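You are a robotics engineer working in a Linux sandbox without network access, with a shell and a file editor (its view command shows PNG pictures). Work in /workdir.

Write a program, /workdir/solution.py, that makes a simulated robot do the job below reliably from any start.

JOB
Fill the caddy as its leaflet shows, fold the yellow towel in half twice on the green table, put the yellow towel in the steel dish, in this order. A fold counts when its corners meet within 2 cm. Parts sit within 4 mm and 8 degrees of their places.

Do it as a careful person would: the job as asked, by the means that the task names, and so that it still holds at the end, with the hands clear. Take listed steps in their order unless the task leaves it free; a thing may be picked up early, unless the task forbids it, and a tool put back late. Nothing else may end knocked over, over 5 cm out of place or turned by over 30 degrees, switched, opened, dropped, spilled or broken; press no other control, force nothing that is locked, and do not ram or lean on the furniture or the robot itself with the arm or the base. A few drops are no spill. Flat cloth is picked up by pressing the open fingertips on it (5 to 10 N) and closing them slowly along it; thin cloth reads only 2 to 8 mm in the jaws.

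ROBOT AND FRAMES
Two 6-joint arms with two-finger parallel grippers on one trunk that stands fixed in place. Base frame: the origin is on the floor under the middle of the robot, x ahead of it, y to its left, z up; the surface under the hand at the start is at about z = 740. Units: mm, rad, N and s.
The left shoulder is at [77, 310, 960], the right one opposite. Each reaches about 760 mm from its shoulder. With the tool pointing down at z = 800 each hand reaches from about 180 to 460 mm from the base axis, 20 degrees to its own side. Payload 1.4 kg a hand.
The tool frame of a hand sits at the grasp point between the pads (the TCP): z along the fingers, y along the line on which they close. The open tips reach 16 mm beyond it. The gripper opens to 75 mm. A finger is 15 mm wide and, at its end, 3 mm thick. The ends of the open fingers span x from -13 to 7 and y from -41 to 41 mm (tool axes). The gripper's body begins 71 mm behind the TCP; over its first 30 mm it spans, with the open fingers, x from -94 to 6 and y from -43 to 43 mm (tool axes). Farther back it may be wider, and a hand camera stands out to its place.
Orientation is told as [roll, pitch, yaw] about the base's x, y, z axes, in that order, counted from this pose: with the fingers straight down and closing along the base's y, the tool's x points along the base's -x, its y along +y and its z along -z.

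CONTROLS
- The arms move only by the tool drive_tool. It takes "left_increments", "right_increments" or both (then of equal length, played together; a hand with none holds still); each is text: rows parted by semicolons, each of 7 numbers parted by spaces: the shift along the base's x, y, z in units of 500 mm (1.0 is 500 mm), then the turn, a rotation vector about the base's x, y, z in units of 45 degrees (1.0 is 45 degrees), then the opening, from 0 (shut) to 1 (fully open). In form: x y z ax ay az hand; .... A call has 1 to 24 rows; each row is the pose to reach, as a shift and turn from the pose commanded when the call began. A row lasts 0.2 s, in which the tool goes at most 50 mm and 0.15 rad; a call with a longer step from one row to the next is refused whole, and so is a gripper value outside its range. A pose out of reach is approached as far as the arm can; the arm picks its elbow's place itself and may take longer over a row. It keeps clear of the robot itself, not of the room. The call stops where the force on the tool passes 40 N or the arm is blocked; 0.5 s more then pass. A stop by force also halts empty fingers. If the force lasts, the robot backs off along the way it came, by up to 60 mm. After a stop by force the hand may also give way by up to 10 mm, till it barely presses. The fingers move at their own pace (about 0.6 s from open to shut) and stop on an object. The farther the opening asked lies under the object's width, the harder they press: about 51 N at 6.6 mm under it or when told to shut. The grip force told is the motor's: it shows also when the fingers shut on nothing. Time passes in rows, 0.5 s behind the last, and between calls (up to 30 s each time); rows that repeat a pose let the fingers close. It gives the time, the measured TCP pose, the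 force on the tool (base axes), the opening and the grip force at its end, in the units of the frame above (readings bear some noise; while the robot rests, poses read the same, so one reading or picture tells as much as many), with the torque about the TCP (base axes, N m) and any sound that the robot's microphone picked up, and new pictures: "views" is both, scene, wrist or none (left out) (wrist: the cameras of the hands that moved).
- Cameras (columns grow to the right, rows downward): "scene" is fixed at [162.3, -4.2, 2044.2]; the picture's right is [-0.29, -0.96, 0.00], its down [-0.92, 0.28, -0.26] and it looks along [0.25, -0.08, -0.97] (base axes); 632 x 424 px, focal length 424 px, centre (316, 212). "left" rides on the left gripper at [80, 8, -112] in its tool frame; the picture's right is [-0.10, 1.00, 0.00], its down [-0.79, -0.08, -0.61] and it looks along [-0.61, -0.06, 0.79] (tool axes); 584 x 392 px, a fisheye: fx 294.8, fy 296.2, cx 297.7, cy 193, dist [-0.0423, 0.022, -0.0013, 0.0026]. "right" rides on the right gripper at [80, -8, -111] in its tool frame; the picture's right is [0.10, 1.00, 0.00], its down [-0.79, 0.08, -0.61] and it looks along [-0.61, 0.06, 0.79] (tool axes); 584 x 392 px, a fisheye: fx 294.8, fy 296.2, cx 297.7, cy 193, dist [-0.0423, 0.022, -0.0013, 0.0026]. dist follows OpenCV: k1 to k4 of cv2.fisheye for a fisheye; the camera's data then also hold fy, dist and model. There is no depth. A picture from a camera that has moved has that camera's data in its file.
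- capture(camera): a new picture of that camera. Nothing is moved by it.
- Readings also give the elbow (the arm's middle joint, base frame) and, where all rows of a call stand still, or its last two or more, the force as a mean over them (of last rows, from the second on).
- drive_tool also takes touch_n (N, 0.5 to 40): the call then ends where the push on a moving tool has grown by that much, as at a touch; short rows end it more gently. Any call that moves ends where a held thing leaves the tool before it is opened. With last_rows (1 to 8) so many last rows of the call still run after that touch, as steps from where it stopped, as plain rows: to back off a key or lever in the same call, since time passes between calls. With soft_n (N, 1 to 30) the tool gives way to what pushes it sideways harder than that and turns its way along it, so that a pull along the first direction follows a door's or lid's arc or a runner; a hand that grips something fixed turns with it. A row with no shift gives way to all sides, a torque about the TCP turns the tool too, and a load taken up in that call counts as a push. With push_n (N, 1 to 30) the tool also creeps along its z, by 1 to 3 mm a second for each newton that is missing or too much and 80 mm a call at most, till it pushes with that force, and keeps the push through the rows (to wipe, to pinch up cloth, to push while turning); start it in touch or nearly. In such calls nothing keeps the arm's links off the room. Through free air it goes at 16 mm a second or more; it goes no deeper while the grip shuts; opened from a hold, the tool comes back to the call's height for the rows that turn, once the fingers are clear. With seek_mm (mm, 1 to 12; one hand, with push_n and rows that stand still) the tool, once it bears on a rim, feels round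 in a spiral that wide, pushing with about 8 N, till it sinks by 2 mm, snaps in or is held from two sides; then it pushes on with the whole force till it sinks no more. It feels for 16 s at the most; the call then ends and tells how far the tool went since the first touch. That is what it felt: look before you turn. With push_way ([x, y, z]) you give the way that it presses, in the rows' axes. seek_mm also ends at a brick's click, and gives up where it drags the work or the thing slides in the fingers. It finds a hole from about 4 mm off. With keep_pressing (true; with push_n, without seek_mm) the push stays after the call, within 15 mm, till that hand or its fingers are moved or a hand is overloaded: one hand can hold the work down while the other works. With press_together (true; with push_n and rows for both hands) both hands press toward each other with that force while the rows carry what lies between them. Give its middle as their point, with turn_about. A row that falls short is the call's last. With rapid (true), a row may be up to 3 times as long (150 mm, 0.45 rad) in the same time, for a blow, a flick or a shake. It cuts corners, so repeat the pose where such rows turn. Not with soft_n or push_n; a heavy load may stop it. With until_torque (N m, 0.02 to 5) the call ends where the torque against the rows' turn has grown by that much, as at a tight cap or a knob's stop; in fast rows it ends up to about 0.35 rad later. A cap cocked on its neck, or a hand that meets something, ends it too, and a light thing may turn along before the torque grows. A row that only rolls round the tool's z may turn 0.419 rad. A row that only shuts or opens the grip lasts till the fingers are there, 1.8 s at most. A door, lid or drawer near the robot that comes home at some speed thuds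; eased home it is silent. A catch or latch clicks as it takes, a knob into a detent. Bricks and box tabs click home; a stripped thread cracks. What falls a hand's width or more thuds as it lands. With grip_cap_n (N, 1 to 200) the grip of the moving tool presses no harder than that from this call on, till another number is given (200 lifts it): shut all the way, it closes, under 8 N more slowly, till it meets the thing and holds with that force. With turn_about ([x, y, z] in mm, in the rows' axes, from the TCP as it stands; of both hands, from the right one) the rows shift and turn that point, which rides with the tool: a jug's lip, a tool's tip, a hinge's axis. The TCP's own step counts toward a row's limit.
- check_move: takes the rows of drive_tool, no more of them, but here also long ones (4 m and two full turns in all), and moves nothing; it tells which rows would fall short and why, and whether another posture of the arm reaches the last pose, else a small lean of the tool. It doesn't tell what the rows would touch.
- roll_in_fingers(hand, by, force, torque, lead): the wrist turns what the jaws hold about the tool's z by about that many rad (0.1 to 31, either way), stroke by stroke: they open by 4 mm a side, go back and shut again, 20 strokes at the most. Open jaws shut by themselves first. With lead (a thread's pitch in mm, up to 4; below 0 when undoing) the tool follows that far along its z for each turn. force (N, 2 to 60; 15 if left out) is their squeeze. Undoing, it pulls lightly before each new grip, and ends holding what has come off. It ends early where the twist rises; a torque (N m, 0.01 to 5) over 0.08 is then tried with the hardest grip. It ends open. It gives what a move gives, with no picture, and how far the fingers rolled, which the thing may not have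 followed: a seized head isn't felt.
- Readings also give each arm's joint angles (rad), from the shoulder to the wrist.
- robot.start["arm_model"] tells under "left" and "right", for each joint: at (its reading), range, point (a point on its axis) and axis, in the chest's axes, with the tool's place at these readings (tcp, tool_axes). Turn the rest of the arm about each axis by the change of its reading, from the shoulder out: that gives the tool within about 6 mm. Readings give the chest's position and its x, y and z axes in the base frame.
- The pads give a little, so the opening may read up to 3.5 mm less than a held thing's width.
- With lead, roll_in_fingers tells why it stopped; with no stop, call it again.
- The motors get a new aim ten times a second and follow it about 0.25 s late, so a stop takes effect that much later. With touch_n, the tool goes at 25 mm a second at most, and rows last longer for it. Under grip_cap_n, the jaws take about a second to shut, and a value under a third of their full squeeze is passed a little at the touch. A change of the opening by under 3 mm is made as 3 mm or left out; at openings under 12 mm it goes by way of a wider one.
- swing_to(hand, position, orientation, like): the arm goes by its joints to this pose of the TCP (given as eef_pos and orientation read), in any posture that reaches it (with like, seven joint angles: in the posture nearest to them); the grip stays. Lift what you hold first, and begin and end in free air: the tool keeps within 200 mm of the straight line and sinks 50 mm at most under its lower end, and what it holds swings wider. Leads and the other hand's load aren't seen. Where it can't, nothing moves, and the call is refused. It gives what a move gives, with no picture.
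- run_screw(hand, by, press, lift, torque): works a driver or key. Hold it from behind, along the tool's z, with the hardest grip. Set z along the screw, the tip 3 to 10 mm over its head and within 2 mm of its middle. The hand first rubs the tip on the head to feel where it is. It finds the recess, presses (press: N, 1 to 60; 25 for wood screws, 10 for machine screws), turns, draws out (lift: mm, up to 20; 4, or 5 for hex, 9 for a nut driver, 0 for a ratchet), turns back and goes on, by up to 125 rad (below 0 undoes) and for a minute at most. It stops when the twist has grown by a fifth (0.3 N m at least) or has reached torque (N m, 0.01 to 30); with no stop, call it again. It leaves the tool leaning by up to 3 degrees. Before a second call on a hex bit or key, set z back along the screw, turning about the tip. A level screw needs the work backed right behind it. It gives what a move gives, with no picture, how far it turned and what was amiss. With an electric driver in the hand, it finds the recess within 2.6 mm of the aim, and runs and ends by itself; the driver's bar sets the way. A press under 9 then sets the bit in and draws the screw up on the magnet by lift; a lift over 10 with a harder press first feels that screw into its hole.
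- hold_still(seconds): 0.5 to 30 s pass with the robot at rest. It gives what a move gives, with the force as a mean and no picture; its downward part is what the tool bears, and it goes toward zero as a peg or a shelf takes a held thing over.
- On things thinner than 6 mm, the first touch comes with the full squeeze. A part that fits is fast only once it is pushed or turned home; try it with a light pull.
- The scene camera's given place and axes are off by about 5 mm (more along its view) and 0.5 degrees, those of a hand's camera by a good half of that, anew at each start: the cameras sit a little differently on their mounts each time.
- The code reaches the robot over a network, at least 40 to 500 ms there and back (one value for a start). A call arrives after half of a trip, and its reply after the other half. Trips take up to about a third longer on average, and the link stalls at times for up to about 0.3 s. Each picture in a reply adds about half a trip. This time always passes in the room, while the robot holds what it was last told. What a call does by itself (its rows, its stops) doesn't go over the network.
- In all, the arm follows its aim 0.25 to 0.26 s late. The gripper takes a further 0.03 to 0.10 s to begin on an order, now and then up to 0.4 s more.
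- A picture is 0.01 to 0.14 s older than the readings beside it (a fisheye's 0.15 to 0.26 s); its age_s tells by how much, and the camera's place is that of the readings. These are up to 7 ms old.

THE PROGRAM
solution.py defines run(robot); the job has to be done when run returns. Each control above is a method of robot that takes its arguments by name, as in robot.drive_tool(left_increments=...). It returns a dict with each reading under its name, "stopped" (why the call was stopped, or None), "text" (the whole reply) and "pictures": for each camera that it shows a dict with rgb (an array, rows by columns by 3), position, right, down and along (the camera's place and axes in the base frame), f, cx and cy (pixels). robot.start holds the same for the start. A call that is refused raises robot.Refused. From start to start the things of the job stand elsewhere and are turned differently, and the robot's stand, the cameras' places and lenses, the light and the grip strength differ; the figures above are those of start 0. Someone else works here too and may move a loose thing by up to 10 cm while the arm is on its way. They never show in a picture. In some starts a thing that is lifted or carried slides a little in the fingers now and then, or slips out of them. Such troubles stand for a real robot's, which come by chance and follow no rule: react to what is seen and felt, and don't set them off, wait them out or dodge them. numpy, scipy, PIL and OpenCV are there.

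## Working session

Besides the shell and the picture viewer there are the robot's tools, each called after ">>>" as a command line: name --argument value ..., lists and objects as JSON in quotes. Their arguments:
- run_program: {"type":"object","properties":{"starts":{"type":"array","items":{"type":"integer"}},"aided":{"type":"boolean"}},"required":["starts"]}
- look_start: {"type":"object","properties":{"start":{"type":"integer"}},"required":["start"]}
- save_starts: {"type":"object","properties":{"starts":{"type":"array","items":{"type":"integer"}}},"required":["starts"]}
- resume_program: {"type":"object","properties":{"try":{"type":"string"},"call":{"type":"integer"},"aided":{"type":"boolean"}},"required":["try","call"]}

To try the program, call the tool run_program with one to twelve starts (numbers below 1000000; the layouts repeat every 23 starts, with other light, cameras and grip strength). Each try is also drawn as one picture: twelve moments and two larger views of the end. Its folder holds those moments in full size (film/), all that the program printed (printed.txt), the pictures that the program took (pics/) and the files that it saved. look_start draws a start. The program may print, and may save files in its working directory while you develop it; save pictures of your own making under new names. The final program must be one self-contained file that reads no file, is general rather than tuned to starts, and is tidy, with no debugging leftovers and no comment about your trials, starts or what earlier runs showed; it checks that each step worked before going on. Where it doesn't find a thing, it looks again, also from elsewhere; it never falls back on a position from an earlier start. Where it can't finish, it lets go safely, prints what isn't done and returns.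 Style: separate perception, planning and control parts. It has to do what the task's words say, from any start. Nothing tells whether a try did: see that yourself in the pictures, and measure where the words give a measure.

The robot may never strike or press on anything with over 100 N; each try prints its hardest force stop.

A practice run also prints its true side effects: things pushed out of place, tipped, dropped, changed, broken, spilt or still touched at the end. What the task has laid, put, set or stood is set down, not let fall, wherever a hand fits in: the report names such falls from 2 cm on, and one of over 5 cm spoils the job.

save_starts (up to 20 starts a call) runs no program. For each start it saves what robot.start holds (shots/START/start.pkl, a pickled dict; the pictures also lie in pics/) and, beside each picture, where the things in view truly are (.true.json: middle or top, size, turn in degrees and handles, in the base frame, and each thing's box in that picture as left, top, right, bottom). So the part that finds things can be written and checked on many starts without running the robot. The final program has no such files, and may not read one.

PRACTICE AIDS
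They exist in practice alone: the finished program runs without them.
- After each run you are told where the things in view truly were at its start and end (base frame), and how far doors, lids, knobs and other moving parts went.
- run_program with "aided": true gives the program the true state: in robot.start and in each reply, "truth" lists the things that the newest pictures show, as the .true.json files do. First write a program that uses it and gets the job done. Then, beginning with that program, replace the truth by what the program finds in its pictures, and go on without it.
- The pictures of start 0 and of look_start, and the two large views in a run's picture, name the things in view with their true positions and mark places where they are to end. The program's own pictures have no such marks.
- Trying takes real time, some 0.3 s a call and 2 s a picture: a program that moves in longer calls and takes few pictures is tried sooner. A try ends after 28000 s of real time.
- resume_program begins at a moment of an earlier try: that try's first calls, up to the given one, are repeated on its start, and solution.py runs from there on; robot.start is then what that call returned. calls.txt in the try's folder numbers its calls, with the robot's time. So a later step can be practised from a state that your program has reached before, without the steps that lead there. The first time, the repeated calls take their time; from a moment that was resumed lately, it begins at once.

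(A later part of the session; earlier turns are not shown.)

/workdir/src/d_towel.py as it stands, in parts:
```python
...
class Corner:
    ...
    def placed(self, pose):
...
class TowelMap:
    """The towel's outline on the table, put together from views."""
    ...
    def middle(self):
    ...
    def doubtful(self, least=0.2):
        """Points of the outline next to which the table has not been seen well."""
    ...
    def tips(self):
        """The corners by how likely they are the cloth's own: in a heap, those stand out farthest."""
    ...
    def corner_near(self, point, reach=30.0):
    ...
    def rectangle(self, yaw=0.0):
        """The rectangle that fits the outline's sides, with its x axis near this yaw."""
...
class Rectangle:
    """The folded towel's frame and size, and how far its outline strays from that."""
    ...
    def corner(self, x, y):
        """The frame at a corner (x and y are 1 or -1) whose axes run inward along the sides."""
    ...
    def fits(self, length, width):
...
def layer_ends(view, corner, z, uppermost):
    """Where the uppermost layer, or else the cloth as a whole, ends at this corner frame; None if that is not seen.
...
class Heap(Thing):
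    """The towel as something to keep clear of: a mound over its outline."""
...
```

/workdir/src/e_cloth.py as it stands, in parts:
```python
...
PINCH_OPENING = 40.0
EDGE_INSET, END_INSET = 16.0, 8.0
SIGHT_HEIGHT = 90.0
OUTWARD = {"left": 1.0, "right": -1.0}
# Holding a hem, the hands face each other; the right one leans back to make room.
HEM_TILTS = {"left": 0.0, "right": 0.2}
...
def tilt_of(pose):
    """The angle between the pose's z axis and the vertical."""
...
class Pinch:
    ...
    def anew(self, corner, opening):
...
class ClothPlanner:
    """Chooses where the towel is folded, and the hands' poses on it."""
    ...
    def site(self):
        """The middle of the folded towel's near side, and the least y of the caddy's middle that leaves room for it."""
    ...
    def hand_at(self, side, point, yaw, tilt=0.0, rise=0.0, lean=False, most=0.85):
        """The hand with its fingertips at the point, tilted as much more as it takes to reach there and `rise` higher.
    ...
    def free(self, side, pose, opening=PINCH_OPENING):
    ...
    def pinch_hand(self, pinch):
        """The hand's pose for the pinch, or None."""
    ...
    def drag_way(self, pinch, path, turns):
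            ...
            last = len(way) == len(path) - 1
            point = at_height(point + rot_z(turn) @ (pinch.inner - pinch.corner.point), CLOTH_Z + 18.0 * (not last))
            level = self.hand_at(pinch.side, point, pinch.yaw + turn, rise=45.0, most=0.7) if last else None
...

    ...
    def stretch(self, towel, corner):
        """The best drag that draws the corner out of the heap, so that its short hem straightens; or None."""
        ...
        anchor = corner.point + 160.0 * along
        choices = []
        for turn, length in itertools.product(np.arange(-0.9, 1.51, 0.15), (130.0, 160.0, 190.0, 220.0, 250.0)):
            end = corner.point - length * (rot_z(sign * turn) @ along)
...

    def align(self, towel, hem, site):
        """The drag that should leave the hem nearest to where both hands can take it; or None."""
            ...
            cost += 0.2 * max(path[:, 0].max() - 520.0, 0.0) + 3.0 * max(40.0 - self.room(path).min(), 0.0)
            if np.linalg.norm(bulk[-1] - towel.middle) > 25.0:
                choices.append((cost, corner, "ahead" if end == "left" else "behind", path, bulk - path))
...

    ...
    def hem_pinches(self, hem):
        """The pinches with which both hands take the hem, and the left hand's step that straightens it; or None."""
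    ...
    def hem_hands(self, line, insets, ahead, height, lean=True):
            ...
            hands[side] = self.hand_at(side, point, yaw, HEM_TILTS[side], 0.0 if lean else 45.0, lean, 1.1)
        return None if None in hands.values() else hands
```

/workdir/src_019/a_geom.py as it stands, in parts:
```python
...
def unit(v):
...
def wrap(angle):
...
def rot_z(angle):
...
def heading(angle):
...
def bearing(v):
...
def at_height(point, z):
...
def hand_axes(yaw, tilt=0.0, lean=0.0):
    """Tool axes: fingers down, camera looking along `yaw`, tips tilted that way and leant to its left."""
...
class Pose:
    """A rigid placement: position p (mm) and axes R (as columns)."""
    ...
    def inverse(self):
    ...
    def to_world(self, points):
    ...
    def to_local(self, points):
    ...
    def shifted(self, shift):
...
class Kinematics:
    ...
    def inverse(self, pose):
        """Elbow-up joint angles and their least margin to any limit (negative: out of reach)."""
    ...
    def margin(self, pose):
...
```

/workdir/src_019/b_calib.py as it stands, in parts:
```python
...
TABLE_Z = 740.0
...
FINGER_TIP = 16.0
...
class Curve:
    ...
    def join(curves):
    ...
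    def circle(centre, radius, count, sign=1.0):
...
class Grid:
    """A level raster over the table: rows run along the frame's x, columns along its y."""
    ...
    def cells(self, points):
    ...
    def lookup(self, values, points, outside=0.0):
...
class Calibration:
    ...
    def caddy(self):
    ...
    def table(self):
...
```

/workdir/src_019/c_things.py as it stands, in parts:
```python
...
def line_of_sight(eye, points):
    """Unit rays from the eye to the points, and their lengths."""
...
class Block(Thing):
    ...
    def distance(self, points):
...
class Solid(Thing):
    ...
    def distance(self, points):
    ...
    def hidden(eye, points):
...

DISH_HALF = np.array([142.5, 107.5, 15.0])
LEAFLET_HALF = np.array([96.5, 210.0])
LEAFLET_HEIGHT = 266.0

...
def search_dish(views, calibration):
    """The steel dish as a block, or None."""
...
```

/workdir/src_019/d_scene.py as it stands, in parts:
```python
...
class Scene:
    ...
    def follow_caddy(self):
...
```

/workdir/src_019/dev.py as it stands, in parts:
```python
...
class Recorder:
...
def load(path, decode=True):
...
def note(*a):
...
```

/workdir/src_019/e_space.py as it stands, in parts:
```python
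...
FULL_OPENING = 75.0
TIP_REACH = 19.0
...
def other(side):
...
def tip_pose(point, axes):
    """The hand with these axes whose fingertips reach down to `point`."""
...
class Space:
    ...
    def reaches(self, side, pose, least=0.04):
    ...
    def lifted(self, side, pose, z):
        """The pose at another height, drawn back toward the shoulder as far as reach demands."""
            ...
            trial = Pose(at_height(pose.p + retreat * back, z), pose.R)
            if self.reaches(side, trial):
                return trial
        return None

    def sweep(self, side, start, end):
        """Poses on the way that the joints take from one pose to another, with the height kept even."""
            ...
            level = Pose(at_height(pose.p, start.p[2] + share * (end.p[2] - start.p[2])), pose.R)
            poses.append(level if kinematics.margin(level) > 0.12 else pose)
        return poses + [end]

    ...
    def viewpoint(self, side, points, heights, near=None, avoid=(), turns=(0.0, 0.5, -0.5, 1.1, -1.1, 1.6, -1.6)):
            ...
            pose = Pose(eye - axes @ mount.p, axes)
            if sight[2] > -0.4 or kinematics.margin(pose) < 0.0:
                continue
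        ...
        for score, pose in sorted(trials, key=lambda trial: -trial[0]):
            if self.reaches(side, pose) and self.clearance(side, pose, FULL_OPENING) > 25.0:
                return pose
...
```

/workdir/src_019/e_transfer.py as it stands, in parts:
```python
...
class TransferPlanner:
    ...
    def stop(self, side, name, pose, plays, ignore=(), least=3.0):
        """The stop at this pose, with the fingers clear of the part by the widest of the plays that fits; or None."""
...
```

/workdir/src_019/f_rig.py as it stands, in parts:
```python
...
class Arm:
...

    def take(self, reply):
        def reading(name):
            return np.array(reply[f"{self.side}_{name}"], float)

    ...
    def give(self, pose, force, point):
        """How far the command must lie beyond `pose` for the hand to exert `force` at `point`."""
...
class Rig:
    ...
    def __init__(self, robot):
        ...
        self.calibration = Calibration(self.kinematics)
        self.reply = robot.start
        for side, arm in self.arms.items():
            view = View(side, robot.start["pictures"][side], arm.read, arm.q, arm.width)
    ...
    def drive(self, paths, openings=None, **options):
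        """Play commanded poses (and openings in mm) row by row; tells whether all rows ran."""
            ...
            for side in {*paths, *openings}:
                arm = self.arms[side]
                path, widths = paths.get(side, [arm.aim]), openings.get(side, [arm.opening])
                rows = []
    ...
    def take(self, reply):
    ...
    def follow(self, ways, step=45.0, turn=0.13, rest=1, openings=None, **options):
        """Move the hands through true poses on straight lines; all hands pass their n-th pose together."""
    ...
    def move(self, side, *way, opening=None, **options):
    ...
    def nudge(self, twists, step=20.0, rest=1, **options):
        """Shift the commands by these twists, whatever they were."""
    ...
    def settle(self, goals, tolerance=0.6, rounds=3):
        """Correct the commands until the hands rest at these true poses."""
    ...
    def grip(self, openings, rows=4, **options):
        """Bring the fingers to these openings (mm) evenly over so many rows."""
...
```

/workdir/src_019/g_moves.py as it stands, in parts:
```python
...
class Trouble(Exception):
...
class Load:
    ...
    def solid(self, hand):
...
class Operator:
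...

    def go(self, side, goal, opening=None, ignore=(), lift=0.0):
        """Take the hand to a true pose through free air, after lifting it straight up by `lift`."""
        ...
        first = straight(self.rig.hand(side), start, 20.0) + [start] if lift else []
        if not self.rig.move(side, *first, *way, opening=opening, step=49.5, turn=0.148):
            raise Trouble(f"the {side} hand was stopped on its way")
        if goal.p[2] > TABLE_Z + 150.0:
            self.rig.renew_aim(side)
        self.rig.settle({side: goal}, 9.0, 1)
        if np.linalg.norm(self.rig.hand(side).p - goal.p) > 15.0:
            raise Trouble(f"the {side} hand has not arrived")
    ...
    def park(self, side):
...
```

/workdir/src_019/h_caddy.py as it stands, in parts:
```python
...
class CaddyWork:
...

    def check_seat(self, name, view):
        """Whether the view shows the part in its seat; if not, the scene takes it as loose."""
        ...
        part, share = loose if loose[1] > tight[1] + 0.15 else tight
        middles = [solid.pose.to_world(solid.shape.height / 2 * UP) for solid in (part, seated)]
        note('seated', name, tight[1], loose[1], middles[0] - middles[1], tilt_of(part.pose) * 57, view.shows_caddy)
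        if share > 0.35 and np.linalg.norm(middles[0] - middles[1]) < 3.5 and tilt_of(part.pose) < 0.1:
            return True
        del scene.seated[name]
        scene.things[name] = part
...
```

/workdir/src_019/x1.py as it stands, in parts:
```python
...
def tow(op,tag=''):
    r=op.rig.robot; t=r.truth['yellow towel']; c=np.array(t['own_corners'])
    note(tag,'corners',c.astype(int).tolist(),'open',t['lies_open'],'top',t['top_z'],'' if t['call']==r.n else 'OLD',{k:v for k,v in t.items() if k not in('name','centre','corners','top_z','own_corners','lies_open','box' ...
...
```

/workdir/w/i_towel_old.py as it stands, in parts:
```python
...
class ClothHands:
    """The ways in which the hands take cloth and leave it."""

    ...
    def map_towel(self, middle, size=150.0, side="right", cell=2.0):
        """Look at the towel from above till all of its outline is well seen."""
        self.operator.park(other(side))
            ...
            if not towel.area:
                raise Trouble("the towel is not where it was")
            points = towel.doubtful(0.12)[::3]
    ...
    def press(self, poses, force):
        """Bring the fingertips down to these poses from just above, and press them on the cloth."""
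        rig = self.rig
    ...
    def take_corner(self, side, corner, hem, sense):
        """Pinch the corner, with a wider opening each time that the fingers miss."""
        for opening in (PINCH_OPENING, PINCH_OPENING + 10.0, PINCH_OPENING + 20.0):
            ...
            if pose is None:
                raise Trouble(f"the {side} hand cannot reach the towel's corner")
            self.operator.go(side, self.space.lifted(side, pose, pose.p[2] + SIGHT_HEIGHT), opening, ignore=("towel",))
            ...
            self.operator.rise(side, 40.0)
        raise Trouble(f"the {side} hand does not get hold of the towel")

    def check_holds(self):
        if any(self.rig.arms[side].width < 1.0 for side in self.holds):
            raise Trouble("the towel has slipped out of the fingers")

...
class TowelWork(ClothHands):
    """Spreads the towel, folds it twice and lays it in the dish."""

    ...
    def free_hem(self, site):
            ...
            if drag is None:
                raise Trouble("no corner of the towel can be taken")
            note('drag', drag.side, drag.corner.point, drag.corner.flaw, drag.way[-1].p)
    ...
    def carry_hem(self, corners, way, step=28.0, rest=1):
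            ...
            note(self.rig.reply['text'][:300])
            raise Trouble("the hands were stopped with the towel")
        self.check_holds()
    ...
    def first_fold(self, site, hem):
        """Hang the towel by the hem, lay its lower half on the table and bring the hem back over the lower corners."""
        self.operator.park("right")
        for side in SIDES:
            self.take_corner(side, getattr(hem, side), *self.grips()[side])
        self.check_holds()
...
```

View /workdir/w/a.png

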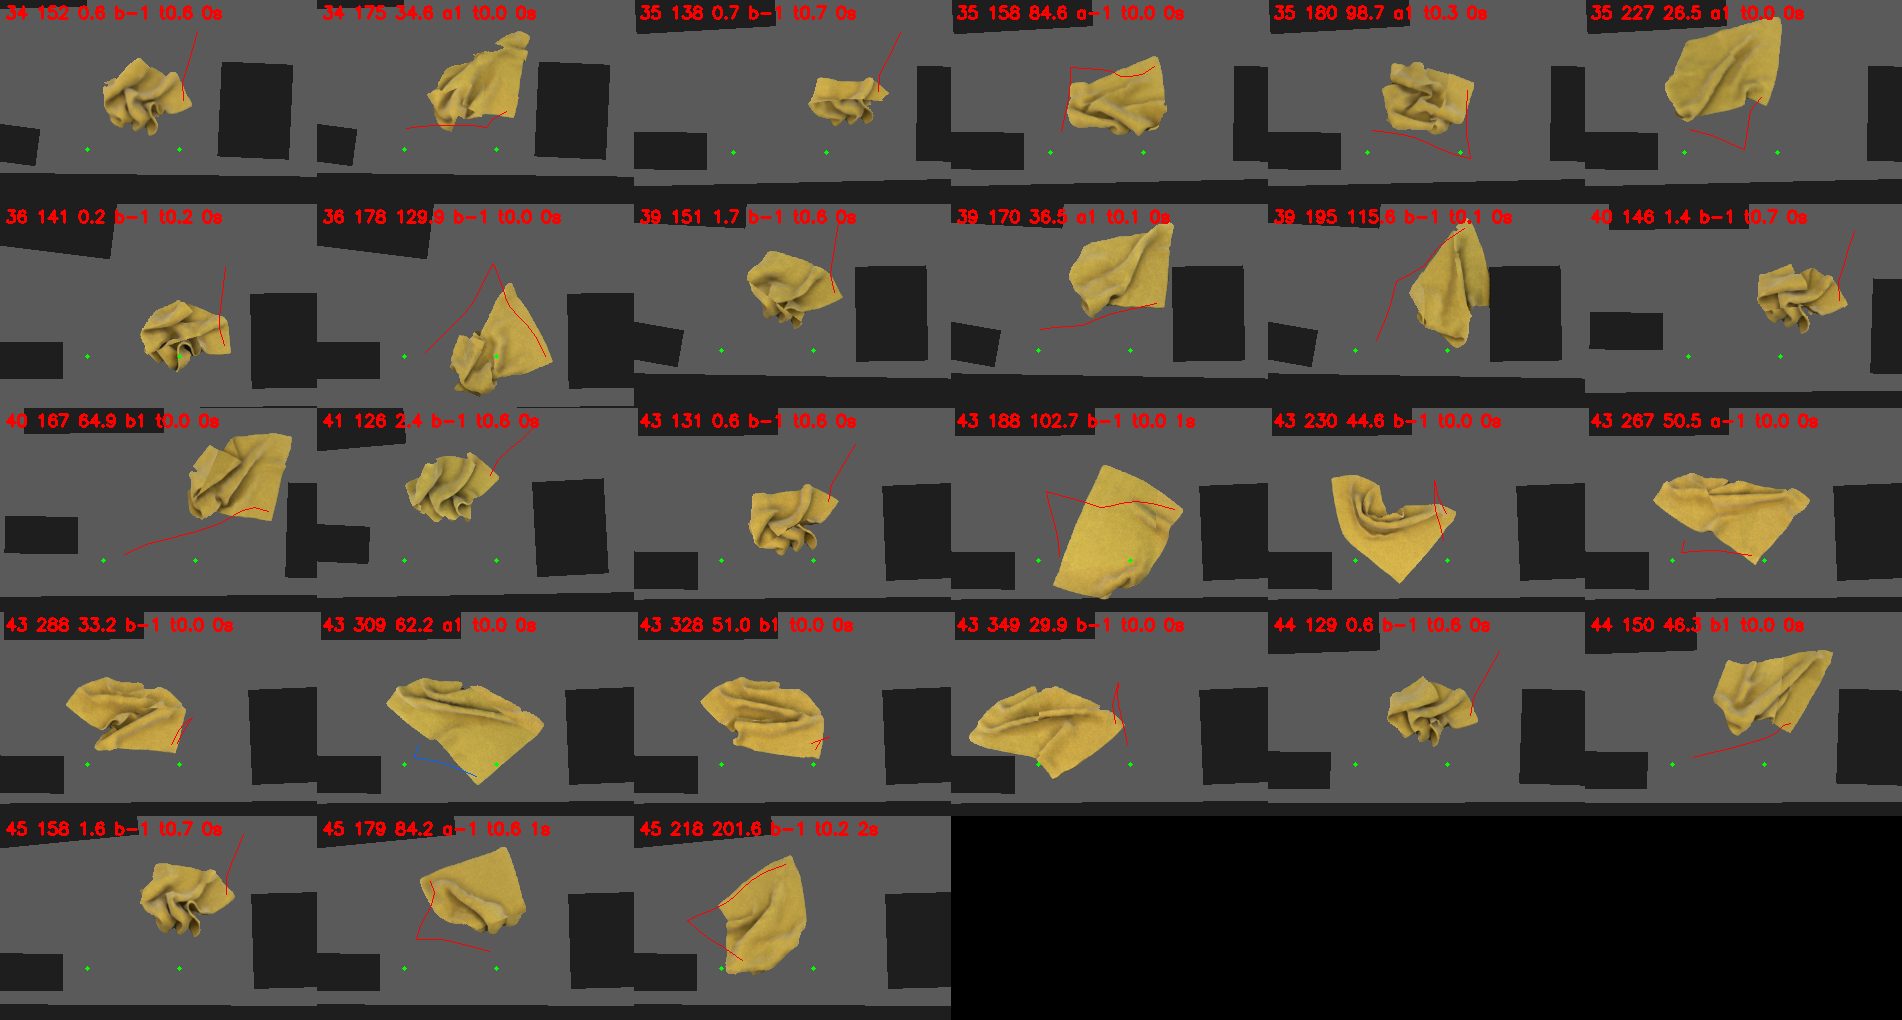

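```bash
cd /workdir && python - <<'EOF'
def sub(p,*pairs):
    s=open(p).read()
    for a,b in zip(pairs[::2],pairs[1::2]):
        assert s.count(a)==1,(p,a,s.count(a)); s=s.replace(a,b)
    open(p,'w').write(s)
sub('src/e_cloth.py','CLOTH_Z + 18.0 * (not last)','CLOTH_Z + 26.0 * (not last)',
'''            if np.linalg.norm(bulk[-1] - towel.middle) > 25.0:''','''            cost += 0.15 * np.sum(np.maximum(30.0 - towel.grid.lookup(gaps, path[1:4], 30.0), 0.0))
            if np.linalg.norm(bulk[-1] - towel.middle) > 25.0:''',
'''        choices = []
        for end, ahead, via''','''        choices, gaps = [], Heap(towel).gaps
        for end, ahead, via''',
'''        return None if None in hands.values() else hands
''','''        return hands if all(pose is not None and self.free(side, pose, 0.0) for side, pose in hands.items()) else None

    def flip(self, towel):
        """The right hand's poses that pinch the folded towel's left edge and lay it over on the right one; or None."""
        frame, (length, width) = towel.frame, towel.size
        near, reach = 85.0 - length / 2, width / 2 - FLAP_OPENING - 6.0
        first = self.hand_at("right", frame.to_world((near, reach + FLAP_OPENING / 2, 2.0)), bearing(frame.R[:, 0]), rise=45.0)
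        if first is None:
            return None
        stations = ((0.0, reach - 10.0, 35.0, 0.1), (0.0, reach - 45.0, 70.0, 0.3), (-2.0, -15.0, 80.0, 0.55),
                    (-4.0, 21.0 - reach, 55.0, 0.8), (-4.0, -4.0 - reach, 22.0, 0.85))
        way = [tip_pose(frame.to_world((near + x, y, z)), hand_axes(bearing(frame.R[:, 0]), tilt_of(first), lean))
               for x, y, z, lean in stations]
        out = way[-1].shifted(frame.R @ (0.0, -85.0, 30.0))
        poses = [first, *way, out]
        return poses[:-1] if all(self.space.reaches("right", pose) and self.free("right", pose, 70.0) for pose in poses) else None

    def spine_hand(self, towel, opening):
        """The right hand with one fingertip on the twice folded towel and the other on the table beside its spine."""
        point = towel.frame.to_world((0.0, towel.size[1] / 2 + 8.0 - opening / 2, 2.0))
        level = self.hand_at("right", point, bearing(towel.frame.R[:, 0]), rise=45.0)
        return level and tip_pose(point, hand_axes(bearing(towel.frame.R[:, 0]), tilt_of(level), -math.asin(12.0 / opening)))

    def into_dish(self, hang, width, tilt):
        """The right hand's poses that set the hanging towel's edges on the dish's floor and lay it down from there."""
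        dish = self.scene.things["dish"].pose
        floor = Pose(at_height(dish.p, DISH_FLOOR), rot_z(wrap(2 * bearing(dish.R[:, 0])) / 2))
        edges = -width / 2 - 6.0
        stations = [(edges, hang + 45.0, -0.3), (edges, hang + 5.0, -0.3)]
        stations += [(edges + (hang + 6.0) * math.sin(angle), 12.0 + (hang - 12.0) * math.cos(angle), -0.3 + 0.08 * angle)
                     for angle in np.radians((25.0, 50.0, 72.0, 90.0))]
        for more in np.arange(0.0, 0.61, 0.05):
            way = [tip_pose(floor.to_world((0.0, y, z)), hand_axes(bearing(floor.R[:, 0]), max(tilt, more), lean))
                   for y, z, lean in stations]
            if all(self.space.reaches("right", pose, 0.1) for pose in way):
                return way
        return None
''',
'''SIGHT_HEIGHT = 90.0
''','''SIGHT_HEIGHT = 90.0
FLAP_OPENING = 52.0
''')
sub('src/c_things.py','''DISH_HALF = np.array([142.5, 107.5, 15.0])
''','''DISH_HALF = np.array([142.5, 107.5, 15.0])
DISH_FLOOR = TABLE_Z + 4.0
''')
sub('src/f_rig.py','''        self.reply = robot.start
''','''        self.reply, self.at_rest = robot.start, True
''','''    def take(self, reply):
        self.reply = reply
''','''    def take(self, reply):
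        self.reply, self.at_rest = reply, False
''','''        arm = self.arms[side]
        picture = self.robot''','''        if not self.at_rest:
            self.take(self.robot.hold_still(seconds=0.5))
            self.at_rest = True
        arm = self.arms[side]
        picture = self.robot''')
sub('src/e_space.py','''            if self.reaches(side, trial):
                return trial''','''            if self.reaches(side, trial, 0.07):
                return trial''',
'''            if sight[2] > -0.4 or kinematics.margin(pose) < 0.0:''','''            if sight[2] > -0.4 or kinematics.margin(pose) < 0.05 or np.linalg.norm((pose.p - kinematics.base)[:2]) < 200.0:''',
'''            if self.reaches(side, pose) and self.clearance''','''            if self.reaches(side, pose, 0.12) and self.clearance''',
'kinematics.margin(level) > 0.12','kinematics.margin(level) > 0.16')
sub('src/g_moves.py','''        if not self.rig.move(side, *first, *way, opening=opening, step=49.5, turn=0.148):
            raise Trouble(f"the {side} hand was stopped on its way")
''','''        if not self.rig.move(side, *first, *way, opening=opening, step=49.5, turn=0.148):
            note('cut', self.rig.reply['text'][:260])
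            if again and self.rig.reply["stopped"] is None:
                return self.go(side, goal, opening, ignore, again=False)
            raise Trouble(f"the {side} hand was stopped on its way")
''','ignore=(), lift=0.0):','ignore=(), lift=0.0, again=True):')
sub('src/h_caddy.py','''        middles = [solid.pose.to_world(solid.shape.height / 2 * UP) for solid in (part, seated)]
        note('seated', name, tight[1], loose[1], middles[0] - middles[1], tilt_of(part.pose) * 57, view.shows_caddy)
        if share > 0.35 and np.linalg.norm(middles[0] - middles[1]) < 3.5 and tilt_of(part.pose) < 0.1:
            return True
''','''        miss = np.subtract(*(solid.pose.to_world(solid.shape.height / 2 * UP) for solid in (part, seated)))
        note('seated', name, tight[1], loose[1], miss, tilt_of(part.pose) * 57, view.shows_caddy)
        if share > 0.35 and math.hypot(*miss[:2], max(miss[2], 0.0)) < 3.5 and tilt_of(part.pose) < 0.1:
            return True
        if again:
            points = seated.pose.to_world([(x, y, 20.0) for x in (-50.0, 50.0) for y in (-50.0, 50.0)])
            return self.check_seat(name, self.operator.view(view.side, points, (220.0, 270.0), expect_caddy=True), False)
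''','def check_seat(self, name, view):','def check_seat(self, name, view, again=True):')
EOF
cat > src/i_towel.py <<'EOF'
from h_caddy import *  # build: drop

# ======================================================================================
# Control: taking and leaving cloth
# ======================================================================================


class Hold:
    """Cloth in a hand: the opening that gathered it, and toward which finger (1 or -1 along y) its edge lies."""

    def __init__(self, opening, edge, pinch=None):
        self.opening, self.edge, self.pinch = opening, edge, pinch


class ClothHands:
    """The ways in which the hands take cloth and leave it."""

    def __init__(self, operator):
        self.operator, self.rig, self.scene, self.space = operator, operator.rig, operator.scene, operator.space
        self.planner = ClothPlanner(self.space)
        self.holds = {}

    def map_towel(self, middle, size=150.0, cell=2.0, z=CLOTH_Z):
        """Look at the towel from above till all of its outline is well seen."""
        self.operator.park("left")
        towel = TowelMap(middle, 225.0 * cell, cell, z)
        points = Grid(np.subtract(middle[:2], size), np.add(middle[:2], size), size).points(z).reshape(-1, 3)
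        for _ in range(4):
            view = self.operator.view("right", points, (300.0, 360.0, 420.0), towel.eyes)
            towel.add(view, self.scene.hidden("towel", "dish"))
            if not towel.area:
                self.scene.lost.add("towel")
                raise Trouble("the towel is not where it was")
            points = towel.doubtful(0.12)[::3]
            if len(points) < 2:
                break
            points = points + 25.0 * line_of_sight(towel.middle, points)[0]
        self.scene.things["towel"] = Heap(towel)
        return towel

    def sight(self, side, point, reach=30.0):
        """The corner near the point as the hand's own camera shows it now, in the arm's terms; or None."""
        view = self.operator.look(side)
        patch = TowelMap(point, 130.0, 1.0)
        patch.add(view, self.scene.hidden("towel"))
        seen = patch.corner_near(point, reach)
        return seen and seen.placed(view.slack)

    def hover(self, side, pose, opening):
        """Bring the hand to where its camera shows the cloth that it is to touch at this pose."""
        above = self.space.lifted(side, pose, pose.p[2] + SIGHT_HEIGHT)
        if above is None:
            raise Trouble(f"the {side} hand cannot get above the towel")
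        self.operator.go(side, above, opening, ignore=("towel",))

    def press(self, poses, force):
        """Bring the fingertips down to these poses from just above, and press them on the cloth."""
        rig = self.rig
        above = {side: pose.shifted(8.0 * UP) for side, pose in poses.items()}
        rig.follow({side: [pose] for side, pose in above.items()}, step=25.0)
        rig.settle(above, 1.0, 2)
        rig.nudge({side: rig.arms[side].give(pose, -force * UP, pose.to_world(FINGER_TIP * UP)) - 8.0 * np.eye(6)[2]
                   for side, pose in poses.items()}, step=10.0, rest=2)

    def wipe(self, openings, still, level=True):
        """Bring the fingers to these openings slowly; one (1 or -1 along y; 0 for neither) stays where it is."""
        arms = self.rig.arms
        changes = {side: opening - arms[side].width for side, opening in openings.items()}
        shares = np.linspace(0.0, 1.0, 2 + round(max(map(abs, changes.values())) / 7.0))[1:]
        shifts = {side: -still[side] * changes[side] / 2 * unit(self.rig.hand(side).R[:, 1] * (1.0, 1.0, not level))
                  for side in openings}
        done = self.rig.drive({side: [arms[side].aim.shifted(share * shifts[side]) for share in shares] for side in openings},
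                              {side: list(arms[side].width + shares * changes[side]) for side in openings})
        if not done:
            self.rig.grip(openings, 2)
        return shifts

    def gather(self, side, pose, hold, force, thickness):
        """Gather the cloth under the open fingertips toward the inner one and lift it a little.

        Tells whether the fingers then hold about this thickness; if not, they put it back.
        """
        self.press({side: pose}, force)
        shift = self.wipe({side: 0.6 * thickness[0]}, {side: -hold.edge})[side]
        self.rig.grip({side: 0.0}, 1)
        self.rig.move(side, pose.shifted(shift + 15.0 * UP), step=12.0)
        self.holds[side] = hold
        note('pinch', side, hold.opening, force, 'tilt', tilt_of(pose) * 57, 'width', self.rig.arms[side].width)
        if thickness[0] < self.rig.arms[side].width < thickness[1]:
            return True
        self.leave({side: pose.shifted(shift)})
        return False

    def take_corner(self, pinch, reach=25.0):
        """Pinch the corner, with a wider opening each time that the fingers miss."""
        side = pinch.side
        for opening in (PINCH_OPENING, PINCH_OPENING + 10.0, PINCH_OPENING + 20.0):
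            pose = self.planner.pinch_hand(pinch.anew(pinch.corner, opening))
            if pose is not None:
                self.hover(side, pose, opening)
                seen = self.sight(side, pinch.corner.point, reach)
                note('sight', side, seen and (seen.point - pinch.corner.point, seen.flaw))
                if seen is None or seen.inward @ pinch.corner.inward < 0.8:
                    raise Trouble("the towel's corner is not where it was")
                pinch = pinch.anew(seen, opening)
                pose = self.planner.pinch_hand(pinch)
            if pose is None:
                raise Trouble(f"the {side} hand cannot reach the towel's corner")
            if self.gather(side, pose, Hold(opening, -np.sign(pose.R[:, 1] @ pinch.inward), pinch), 6.0, (1.0, 40.0)):
                return
        raise Trouble(f"the {side} hand does not get hold of the towel")

    def check_holds(self):
        if any(self.rig.arms[side].width < 1.0 for side in self.holds):
            raise Trouble("the towel has slipped out of the fingers")

    def lift_off(self, poses):
        self.rig.follow({side: [self.space.lifted(side, pose, pose.p[2] + rise) or pose for rise in (10.0, 45.0)]
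                         for side, pose in poses.items()}, step=15.0)

    def leave(self, poses, force=3.0):
        """Set the held cloth down, and wipe what the fingers have gathered flat again toward its edge."""
        self.press(poses, force)
        holds = {side: self.holds.pop(side) for side in poses}
        shifts = self.wipe({side: min(hold.opening + 12.0, FULL_OPENING) for side, hold in holds.items()},
                           {side: -hold.edge for side, hold in holds.items()})
        self.lift_off({side: pose.shifted(shifts[side]) for side, pose in poses.items()})

    def let_go(self):
        """Lower whatever cloth the hands still hold onto the table, open them and go up."""
        downs = {}
        for side in self.holds:
            hand = self.rig.hand(side)
            poses = (self.planner.hand_at(side, at_height(hand.p + shift, CLOTH_Z + 15.0), bearing(-hand.R[:, 0]), lean=True)
                     for shift in (0.3 * (hand.p[2] - CLOTH_Z - 40.0) * heading(0.0), np.zeros(3)))
            downs[side] = next((pose for pose in poses if pose is not None and self.planner.free(side, pose)), hand)
        self.holds = {}
        if downs:
            self.rig.follow({side: [pose] for side, pose in downs.items()}, step=25.0)
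            self.rig.grip({side: 50.0 for side in downs}, 3)
        for side in SIDES:
            if self.rig.hand(side).p[2] < TABLE_Z + 110.0:
                self.operator.rise(side, 60.0)

    def drag(self, drag):
        side = drag.pinch.side
        self.operator.park(other(side))
        self.take_corner(drag.pinch)
        self.rig.move(side, *drag.way[:-1], drag.way[-1].shifted(12.0 * UP), step=28.0)
        self.check_holds()
        self.leave({side: drag.way[-1]})

    def haul(self, side, first, last):
        """Take the heap by its middle and slide it along the table."""
        self.operator.park(other(side))
        self.hover(side, first, 60.0)
        if not self.gather(side, first, Hold(60.0, 0.0), 8.0, (1.0, 60.0)):
            raise Trouble(f"the {side} hand does not get hold of the towel")
        self.rig.move(side, last.shifted(15.0 * UP), last.shifted(6.0 * UP), step=22.0)
        self.holds.pop(side)
        self.rig.grip({side: 55.0}, 3)
        self.operator.rise(side, 70.0)

    def slide(self, side, point, yaw, shift, force):
        """Draw the uppermost layer along by the shift, with both fingertips set lightly on it about this point."""
        pose = self.planner.hand_at(side, point, yaw, rise=45.0)
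        if pose is None:
            raise Trouble(f"the {side} hand cannot reach the towel's corner")
        self.operator.go(side, pose.shifted(30.0 * UP), 26.0, ignore=("towel", "dish"))
        self.press({side: pose}, force)
        before = self.rig.hand(side).to_world(TIP_REACH * UP)
        self.rig.nudge({side: np.array([*shift, 0.0, 0.0, 0.0])}, step=4.0, rest=2)
        note('slid', side, shift, self.rig.hand(side).to_world(TIP_REACH * UP) - before, 'at', before - point)
        self.lift_off({side: pose.shifted(shift)})


# ======================================================================================
# Control: spreading, folding and stowing the towel
# ======================================================================================
# The hem's way (ahead of the site, height) from where the towel hangs free till its lower half lies on the table.
DRAPE = ((15.0, 365.0), (110.0, 275.0), (240.0, 135.0))
# The upper half is laid a little askew, by this angle, because it gains on the lower one in the second fold.
SKEW = 0.04


class TowelWork(ClothHands):
    """Spreads the towel, folds it twice and lays it in the dish."""

    def __init__(self, operator):
        super().__init__(operator)
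        self.site = self.planner.site()[0]
        self.tried = []

    def untried(self, *points):
        """Whether a move on the cloth at these points is new, or has already come to nothing."""
        return not any(len(tried) == len(points) and np.abs(np.subtract(tried, points)).max() < 15.0 for tried in self.tried)

    def spread(self):
        """Make one move toward a short hem that lies free where both hands reach it; gives that hem once it does."""
        planner, towel = self.planner, self.map_towel(self.scene.things["towel"].middle)
        hems = sorted(towel.hems(), key=lambda hem: hem.flaw + 1.0 * hem.along[1] - 2.0 * len(hem.flat))
        self.log_map(towel, 'hems', [(hem.left.point[:2], hem.right.point[:2], round(hem.flaw, 1), hem.flat) for hem in hems])
        for hem in hems:
            if planner.hem_pinches(hem) and self.untried(hem.left.point, hem.right.point):
                self.tried.append((hem.left.point, hem.right.point))
                return hem
            drag = planner.align(towel, hem, self.site)
            if drag is not None and self.untried(drag.pinch.corner.point):
                break
        else:
            corners = [corner for corner in towel.tips() if self.untried(corner.point)][:4]
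            drag = corners and planner.stretch(towel, corners[0])
            haul = None if drag or not self.untried(towel.middle) else planner.haul(towel, self.site)
            if haul is not None:
                self.tried.append((towel.middle,))
                note('haul', haul[0], haul[1].p, haul[2].p)
                return self.haul(*haul)
            drag = drag or next(filter(None, (planner.stretch(towel, corner) for corner in corners[1:])), None)
        if drag is None:
            self.tried = []
            raise Trouble("no corner of the towel can be taken")
        self.tried = self.tried[-3:] + [(drag.pinch.corner.point,)]
        note('drag', drag.pinch.side, drag.pinch.hem, drag.pinch.sense, drag.pinch.corner.point, drag.pinch.corner.flaw, drag.way[-1].p, drag.cost)
        return self.drag(drag)

    def hem_hands(self, line, ahead, height, lean=True):
        return self.planner.hem_hands(line, {side: self.holds[side].pinch.inset for side in SIDES}, ahead, height, lean)

    def carry_hem(self, line, way, step=28.0, rest=1):
        """Carry the held hem through these places (ahead, height), counted from a line on the table."""
        stops = [self.hem_hands(line, *stop) for stop in way]
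        if None in stops:
            raise Trouble("the hands cannot carry the hem there")
        if not self.rig.follow({side: [stop[side] for stop in stops] for side in SIDES}, step=step, rest=rest):
            note(self.rig.reply['text'][:300])
            raise Trouble("the hands were stopped with the towel")
        self.check_holds()

    def take_hem(self, hem):
        """Take the hem in both hands; tells whether each holds a single, flat corner."""
        left, right, step = self.planner.hem_pinches(hem)
        self.operator.park("right")
        self.take_corner(left)
        self.rig.move("left", self.rig.hand("left").shifted(step), step=15.0)
        self.take_corner(right, 45.0)
        self.check_holds()
        self.carry_hem(self.site, [(50.0, 110.0)], rest=0)
        return all(self.holds[side].pinch.corner.flaw < 1.8 and self.rig.arms[side].width < 6.5 for side in SIDES)

    def hang(self, shake):
        self.carry_hem(self.site, [(10.0, 250.0), (-40.0, 400.0)], 35.0, 3)
        if shake:
            beats = [(30.0, 0.0, 10.0), (-20.0, 0.0, -45.0)] * 4 + [(0.0, 0.0, 0.0)] * 6
            self.rig.drive({side: [self.rig.arms[side].aim.shifted(beat) for beat in beats] for side in SIDES}, rapid=True)
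        self.log('hang')

    def lay_out(self):
        """Lay the hanging towel out away from the robot, which leaves its other hem free."""
        far = next((far for far in (330.0, 310.0, 290.0, 270.0) if self.hem_hands(self.site, far, 12.0)), 240.0)
        self.carry_hem(self.site, [*DRAPE, (far, 40.0), (far, 12.0)], 25.0)
        self.holds = {}
        self.rig.grip({side: 50.0 for side in SIDES}, 4)
        self.lift_off({side: self.rig.hand(side) for side in SIDES})

    def lower_corners(self, line, reach):
        """The square corners near this line's ends, each as its own hand sees it."""
        found = {}
        for side in SIDES:
            seen = self.sight(side, line.to_world((0.0, OUTWARD[side] * TOWEL_WIDTH / 2, 0.0)), reach)
            note('lower', side, seen and (seen.point, seen.flaw, seen.inward * 10))
            if seen is not None and seen.flaw < 2.5 and seen.inward @ heading(-OUTWARD[side] * math.pi / 4) > 0.85:
                found[side] = seen.point
        return found

    def drape(self):
        """Lay the hanging towel's lower half on the table and bring the held hem back; gives the lower corners."""
        self.carry_hem(self.site, DRAPE, 25.0)
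        self.log('apex')
        self.carry_hem(self.site, [(170.0, 120.0), (115.0, 95.0)], 22.0, 0)
        corners = {}
        for shift in (0.0, -40.0):
            self.carry_hem(self.site, [(80.0 + shift, 55.0)], 22.0)
            corners.update(self.lower_corners(self.site.shifted((shift + 10.0, 0.0, 0.0)), 65.0))
            if len(corners) == 2:
                break
        self.log('near', False)
        if len(corners) == 2 and abs(np.linalg.norm(corners["left"] - corners["right"]) - TOWEL_WIDTH) < 12.0:
            return corners
        return None

    def first_fold(self, hem):
        """Hang the towel by the hem, lay its lower half on the table and bring the hem back over the lower corners.

        Gives those corners; or None, if the towel could only be laid out flatter.
        """
        sound = self.take_hem(hem)
        for attempt in range(2 * sound):
            self.hang(attempt > 0)
            corners = self.drape()
            if corners is not None:
                break
        else:
            self.hang(True)
            return self.lay_out()
        depth = np.mean([self.holds[side].pinch.depth for side in SIDES])
        self.carry_hem(line_between(corners), [(depth + 8.0, 35.0)], 15.0)
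        corners.update(self.lower_corners(line_between(corners), 15.0))
        crease = Pose((TOWEL_LENGTH / 2, 0.0, 0.0), np.eye(3))
        line = line_between(corners) @ crease @ Pose(np.zeros(3), rot_z(SKEW / 2)) @ crease.inverse()
        hands = self.hem_hands(line, depth - 10.0, 2.0, False)
        if hands is None:
            raise Trouble("the hands cannot set the hem down")
        self.log('before', False)
        self.leave(hands)
        self.log('left')
        return corners

    def see_layers(self, side, corner, layers):
        """Look at a corner frame of the folded towel: where its top layer and the whole of it end, and the view's slack."""
        self.operator.park(other(side))
        points, eyes = corner.to_world([(x, y, 0.0) for x in (-20.0, 25.0, 70.0) for y in (-20.0, 25.0, 70.0)]), []
        for _ in range(2):
            view = self.operator.view(side, points, (220.0, 260.0, 300.0), eyes)
            top = layer_ends(view, corner, corner.p[2] + 4.5 * (layers - 1), True)
            whole = layer_ends(view, corner, corner.p[2] + 2.0 * (layers - 1), False)
            if top is not None and whole is not None:
                return top, whole, view.slack
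            eyes.append(view.camera.pose.p)
        raise Trouble("the towel's corner cannot be seen")

    def true_up(self, side, corner, layers, lowest, wanted):
        """Draw the top layer along till its corner lies at `wanted` from the lowest one; gives how it lies in the end."""
        for attempt in range(self.ROUNDS + 1):
            top, whole, slack = self.see_layers(side, corner, layers)
            known = corner.to_local(slack.inverse().to_world(lowest)) * (1.0, 1.0, 0.0)
            offset = np.where(top - whole > 3.0, top - whole, np.minimum(top - known, 0.0))
            miss = (wanted - offset) * ((1.0, 0.0, 0.0) if layers == 2 else (1.0, 1.0, 0.0))
            self.log('layers', False); note('   ', side, 'top', top, 'whole', whole, 'known', known, 'offset', offset, 'miss', miss)
            if attempt == self.ROUNDS or np.linalg.norm(miss) < 4.5 or np.linalg.norm(miss) > 35.0:
                return offset
            point = slack.to_world(corner.to_world(top + (22.0, 32.0, 3.0 * (layers - 1) - 2.0)))
            self.slide(side, point, bearing(corner.R[:, 0]), corner.R @ miss, self.SLIDE)

    def measure(self, middle, length, width, z=CLOTH_Z):
        """The folded towel as a rectangle, which has to be of about this size."""
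        towel = self.map_towel(middle, 100.0, 1.5, z)
        folded = towel.rectangle()
        self.log_map(towel, 'f1' if width > 200 else 'f2', folded.frame.p, folded.size, round(folded.stray))
        if not folded.fits(length, width):
            raise Trouble("the fold has not come out square")
        return folded

    def second_fold(self, folded):
        """Pinch both layers at the left edge, lay them over on the right one and slip out from under them."""
        poses = self.planner.flip(folded)
        if poses is None:
            raise Trouble("the right hand cannot turn the towel's edge over")
        self.operator.park("left")
        for force in (11.0, 15.0, 19.0):
            self.hover("right", poses[0], FLAP_OPENING)
            slack = self.operator.look("right").slack
            if self.gather("right", slack @ poses[0], Hold(FLAP_OPENING, 1.0), force, (6.5, 14.0)):
                break
        else:
            raise Trouble("the right hand does not get hold of both layers")
        self.rig.move("right", *(slack @ pose for pose in poses[1:]), step=16.0)
        self.check_holds()
        self.log('low')
        self.holds = {}
        self.wipe({"right": 70.0}, {"right": -1.0}, level=False)
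        hand = self.rig.hand("right")
        self.rig.move("right", *(hand.shifted(folded.frame.R @ step)
                                 for step in ((0.0, -45.0, 3.0), (0.0, -80.0, 20.0), (0.0, -85.0, 70.0))), step=12.0)

    def find_dish(self):
        dish = self.scene.things["dish"].pose
        points = dish.to_world([(x, y, 15.0) for x in (-160.0, 0.0, 160.0) for y in (-130.0, 0.0, 130.0)])
        views = []
        for _ in range(2):
            views.append(self.operator.view("right", points, (330.0, 380.0, 430.0), [view.camera.pose.p for view in views]))
        found = search_dish(views, self.scene.calibration)
        note('dish', dish.p, found and found.pose.p)
        if found is None:
            raise Trouble("the dish is not where it was")
        self.scene.things["dish"] = found

    def stow(self, folded, opening):
        """Take the twice folded towel by its spine, carry it to the dish and lay it in."""
        self.find_dish()
        pose, hang = self.planner.spine_hand(folded, opening), folded.size[1] + 12.0 - opening
        way = pose and self.planner.into_dish(hang, folded.size[1], 0.0)
        if way is None:
            raise Trouble("the right hand cannot bring the towel to the dish")
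        self.hover("right", pose, opening)
        pose = self.operator.look("right").slack @ pose
        if not self.gather("right", pose, Hold(opening, 1.0), 8.0, (6.0, 30.0)):
            raise Trouble("the right hand does not get hold of the towel's spine")
        self.log('spine')
        hand = self.rig.hand("right")
        high = Pose(at_height(hand.p - 0.6 * hang * folded.frame.R[:, 1], way[0].p[2]), hand.R)
        self.rig.move("right", hand.shifted(0.4 * hang * UP), high, step=16.0)
        self.log('lifted')
        self.rig.move("right", *self.space.sweep("right", high, way[0]), step=25.0, rest=2)
        self.check_holds()
        self.log('over')
        self.rig.move("right", *way[1:-1], step=14.0)
        self.log('laid')
        self.leave({"right": way[-1]}, 4.0)


def line_between(corners):
    """The frame between the "left" and the "right" corner whose y axis runs from right to left."""
    return Pose((corners["left"] + corners["right"]) / 2, rot_z(bearing(corners["left"] - corners["right"]) - math.pi / 2))
EOF
cat > src/x2.py <<'EOF'
"""dev-only: towel experiments"""
from i_towel import *
from x1 import ticket,save,resume,tow
import dev,pickle,os,traceback
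def top(op,M,tag):
    c=np.array(op.rig.robot.truth['yellow towel']['own_corners']); n=op.rig.robot.n
    im=np.nan_to_num(M.rgb).clip(0,255).astype(np.uint8)[::-1,::-1,::-1].copy(); px=lambda q:(int(M.grid.shape[1]-1-M.grid.cells(q)[1]),int(M.grid.shape[0]-1-M.grid.cells(q)[0]))
    for i,q in enumerate(c): cv2.circle(im,px(q),1,(0,0,255),-1); cv2.putText(im,str(i),(px(q)[0]+(-12,4,4,-12)[i],px(q)[1]+(12,-3,12,-3)[i]),0,.35,(0,0,255),1)
    for q in M.corners()[:5] if tag=='hems' else (): cv2.putText(im,'%.1f'%q.flaw,(px(q.point-30*q.inward)[0]-10,px(q.point-30*q.inward)[1]+4),0,.4,(255,255,255),1)
    o=px(M.middle); o=np.clip(o,130,M.grid.shape[0]-130); cv2.imwrite(f'top_{n:03d}_{tag}.png',im[o[1]-130:o[1]+130,o[0]-130:o[0]+130]); pickle.dump((M.grid,M.rgb,M.quality,M.bare,c),open(f'map_{n:03d}.pkl','wb'))
def stack(c):
    """corner offsets, lowest first"""
    c=np.array(c); i=lambda v:str(np.round(v).astype(int).tolist()).replace(' ','')
    if distance.pdist(c[:,:2]).max()<120:
        c=c[np.argsort(c[:,2])]; return 'four '+i(c[0])+' '+' '.join(i(q-c[0]) for q in c[1:])+' max %.0f'%distance.pdist(c[:,:2]).max()
    out=[]
    for pair in sorted(((0,1),(2,3)),key=lambda p:-c[p[0],1]):
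        a,b=sorted(c[list(pair)],key=lambda q:q[2]); out.append(i(a)+i(b-a))
    return 'pairs '+' '.join(out)
class Dev(TowelWork):
    ROUNDS=2; SLIDE=2.5
    def corners(s): return s.rig.robot.truth['yellow towel']['own_corners']
    def log(s,tag,shoot=True):
        if shoot:
            for k in SIDES: s.rig.picture(k)
        t=s.rig.robot.truth['yellow towel']
        note(tag,stack(s.corners()),'' if t['call']==s.rig.robot.n else 'OLD','tips',*[s.rig.hand(k).to_world(19*UP).round() for k in s.holds])
    def log_map(s,M,tag,*more):
        top(s.operator,M,tag); note(tag,stack(s.corners()) if tag!='hems' else np.array(s.corners()).astype(int)[:,:2].tolist(),*more)
    def watch(s,p):
        P=s.planner.hand_at('left',at_height(p,900),-math.pi/2+.3,lean=True)
        try: s.operator.go('left',Pose(P.p,hand_axes(-math.pi/2+.3,.75)),75.)
        except Exception as e: note('nowatch',e)
def main(robot,opening,slide):
    robot=dev.Recorder(robot); op=Operator(robot); op.survey(); work=CaddyWork(op); note('lost',op.scene.lost,'V',opening,slide)
    ok=work.fill(); print('filled',ok,robot.n,'V',opening,slide)
    if not ok: return
    T=Dev(op); T.SLIDE=slide; site,y=T.planner.site(); home=op.calibration.caddy.p[1]
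    if y>home: print('slid',work.slide_to(y))
    save(op,'caddy'); lower=None
    for k in range(9):
        try:
            hem=T.spread(); lower=hem and T.first_fold(hem)
            if lower: break
        except Trouble as e: print('TROUBLE',e,robot.n); note('TROUBLE',e); T.let_go()
    else: return print('no fold')
    try:
        mid=lambda F:F.to_world((96,0,0))
        F=T.measure(mid(line_between(lower)),195,280); save(op,'f1',F,lower); print('f1',stack(T.corners()))
        for side in SIDES: T.true_up(side,F.corner(-1,OUTWARD[side]),2,lower[side],np.array([-5.,0,0]) if side=='left' else np.array([6.,0,0]))
        F=T.measure(F.frame.p,195,280); print('f1b',stack(T.corners())); save(op,'f1b',F,lower)
        low=F.corner(-1,-1).p; T.second_fold(F); F=T.measure(F.frame.to_world((0,-70,0)),195,143); print('f2',stack(T.corners())); save(op,'f2',F,lower)
        T.true_up('right',F.corner(-1,-1),4,low,np.array([3.,6,0])); F=T.measure(F.frame.p,195,143); print('f2b',stack(T.corners())); save(op,'f2b',F,lower)
        T.stow(F,opening); F=T.measure(op.scene.things['dish'].pose.p,195,143,750.); print('dish',stack(T.corners()))
    except Trouble as e: print('TROUBLE',e,robot.n,stack(T.corners())); note('TROUBLE',e)
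EOF
cat > solution.py <<'EOF'
import sys; sys.path.insert(0,'/workdir/src')
from x2 import *
def run(robot):
    k=ticket(); main(robot,(64.,48.,36.)[k%3],(2.,4.)[k//3%2])
EOF
cp solution.py w/sol_022.py; rm -f w/ticket_*
cat > w/fake.py <<'EOF'
"""offline smoke test: a kinematic stand-in robot with recorded pictures"""
import sys,os; sys.path.insert(0,'/workdir/w'); sys.path.insert(0,'/workdir/src'); os.chdir('/tmp/rp')
from x2 import *; from h1 import loadmap
op=pickle.load(open('/workdir/runs/019_start35/state_caddy.pkl','rb'))[0]; C=ClothPlanner(op.space); print(C.site()[0].p,C.site()[1])
F=loadmap('/workdir/runs/019_start35/map_302.pkl')[0].rectangle(); P=C.flip(F); print(F.frame.p,F.size,[p.p.round() for p in P])
F=loadmap('/workdir/runs/019_start35/map_328.pkl')[0].rectangle(); print(F.frame.p,C.spine_hand(F,48.).p,[(p.p.round(),round(tilt_of(p),2)) for p in C.into_dish(105,143,0)])
import glob
for r in sorted(glob.glob('/workdir/runs/01[89]*/state_caddy.pkl')):
    op=pickle.load(open(r,'rb'))[0]; C=ClothPlanner(op.space); site,y=C.site(); cal=op.calibration
    if y>cal.caddy.p[1]: cal.state[cal.CADDY][1]=y; op.scene.follow_caddy()
    ins={'left':16,'right':16}; R=Rectangle(site.shifted((105,0,0)),np.array([198,282.]),np.zeros(3)); w=C.into_dish(105,143,0)
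    print(r[14:25],site.p[:2].round(),round(y),op.scene.things['dish'].pose.p[:2].round(),[int(bool(C.hem_hands(site,ins,*s))) for s in ((50,110),(-40,400),*DRAPE,(330,12),(290,12),(240,12))],bool(C.flip(R)),w and round(tilt_of(w[-1]),2))
EOF
python w/fake.py
```

```text
[ 305.  -106.5  743. ] 222.50941287341402
[364.5 -95.2 743. ] [202.5 285. ] [array([353.,  16., 764.]), array([351., -22., 797.]), array([350., -61., 831.]), array([ 345., -119.,  839.]), array([ 341., -171.,  811.]), array([ 340., -197.,  778.])]
[ 357.4 -157.4  743. ] [360.5 -97.1 763.4] [(array([ 414., -698.,  913.]), 0.36), (array([ 414., -698.,  873.]), 0.36), (array([ 414., -651.,  860.]), 0.33), (array([ 415., -614.,  835.]), 0.3), (array([ 415., -594.,  804.]), 0.28), (array([ 415., -589.,  776.]), 0.26)]
018_start0/ [328. -70.] 259 [ 450. -531.] [1, 1, 1, 1, 1, 1, 1, 1] True 0.18
018_start1/ [305. -73.] 256 [ 384. -588.] [1, 1, 1, 1, 1, 1, 1, 1] True 0.17
018_start10 [305. -70.] 259 [ 393. -484.] [1, 1, 1, 1, 1, 1, 1, 1] True 0.17
018_start2/ [305. -64.] 265 [ 384. -393.] [1, 1, 1, 1, 1, 1, 1, 1] True 0.17
018_start21 [305. -70.] 259 [ 385. -537.] [1, 1, 1, 1, 1, 1, 1, 1] True 0.17
018_start4/ [305. -70.] 259 [ 388. -530.] [1, 1, 1, 1, 1, 1, 1, 1] True 0.17
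018_start5/ [305. -71.] 258 [ 380. -587.] [1, 1, 1, 1, 1, 1, 1, 1] True 0.17
018_start7/ [305. -72.] 257 [ 386. -586.] [1, 1, 1, 1, 1, 1, 1, 1] True 0.17
018_start8/ [305. -70.] 259 [ 341. -491.] [1, 1, 1, 1, 1, 0, 1, 1] True 0.17
018_start9/ [305. -70.] 259 [ 284. -542.] [1, 1, 1, 1, 1, 0, 0, 1] True 0.17
019_start34 [312. -70.] 259 [ 429. -437.] [1, 1, 1, 1, 1, 1, 1, 1] True 0.17
019_start35 [ 305. -106.] 223 [ 418. -626.] [1, 1, 1, 1, 1, 1, 1, 1] True 0.26
019_start36 [305. -70.] 259 [ 350. -531.] [1, 1, 1, 1, 1, 0, 0, 1] True 0.17
019_start39 [321. -70.] 259 [ 432. -443.] [1, 1, 1, 1, 1, 1, 1, 1] True 0.17
019_start40 [ 305. -118.] 211 [ 392. -638.] [1, 1, 1, 1, 1, 1, 1, 1] True 0.23
019_start41 [305. -70.] 259 [ 401. -431.] [1, 1, 1, 1, 1, 1, 1, 1] True 0.17
019_start43 [305. -70.] 259 [ 389. -528.] [1, 1, 1, 1, 1, 1, 1, 1] True 0.17
019_start44 [305. -70.] 259 [ 385. -536.] [1, 1, 1, 1, 1, 1, 1, 1] True 0.17
019_start45 [305. -70.] 259 [ 387. -536.] [1, 1, 1, 1, 1, 1, 1, 1] True 0.17
```

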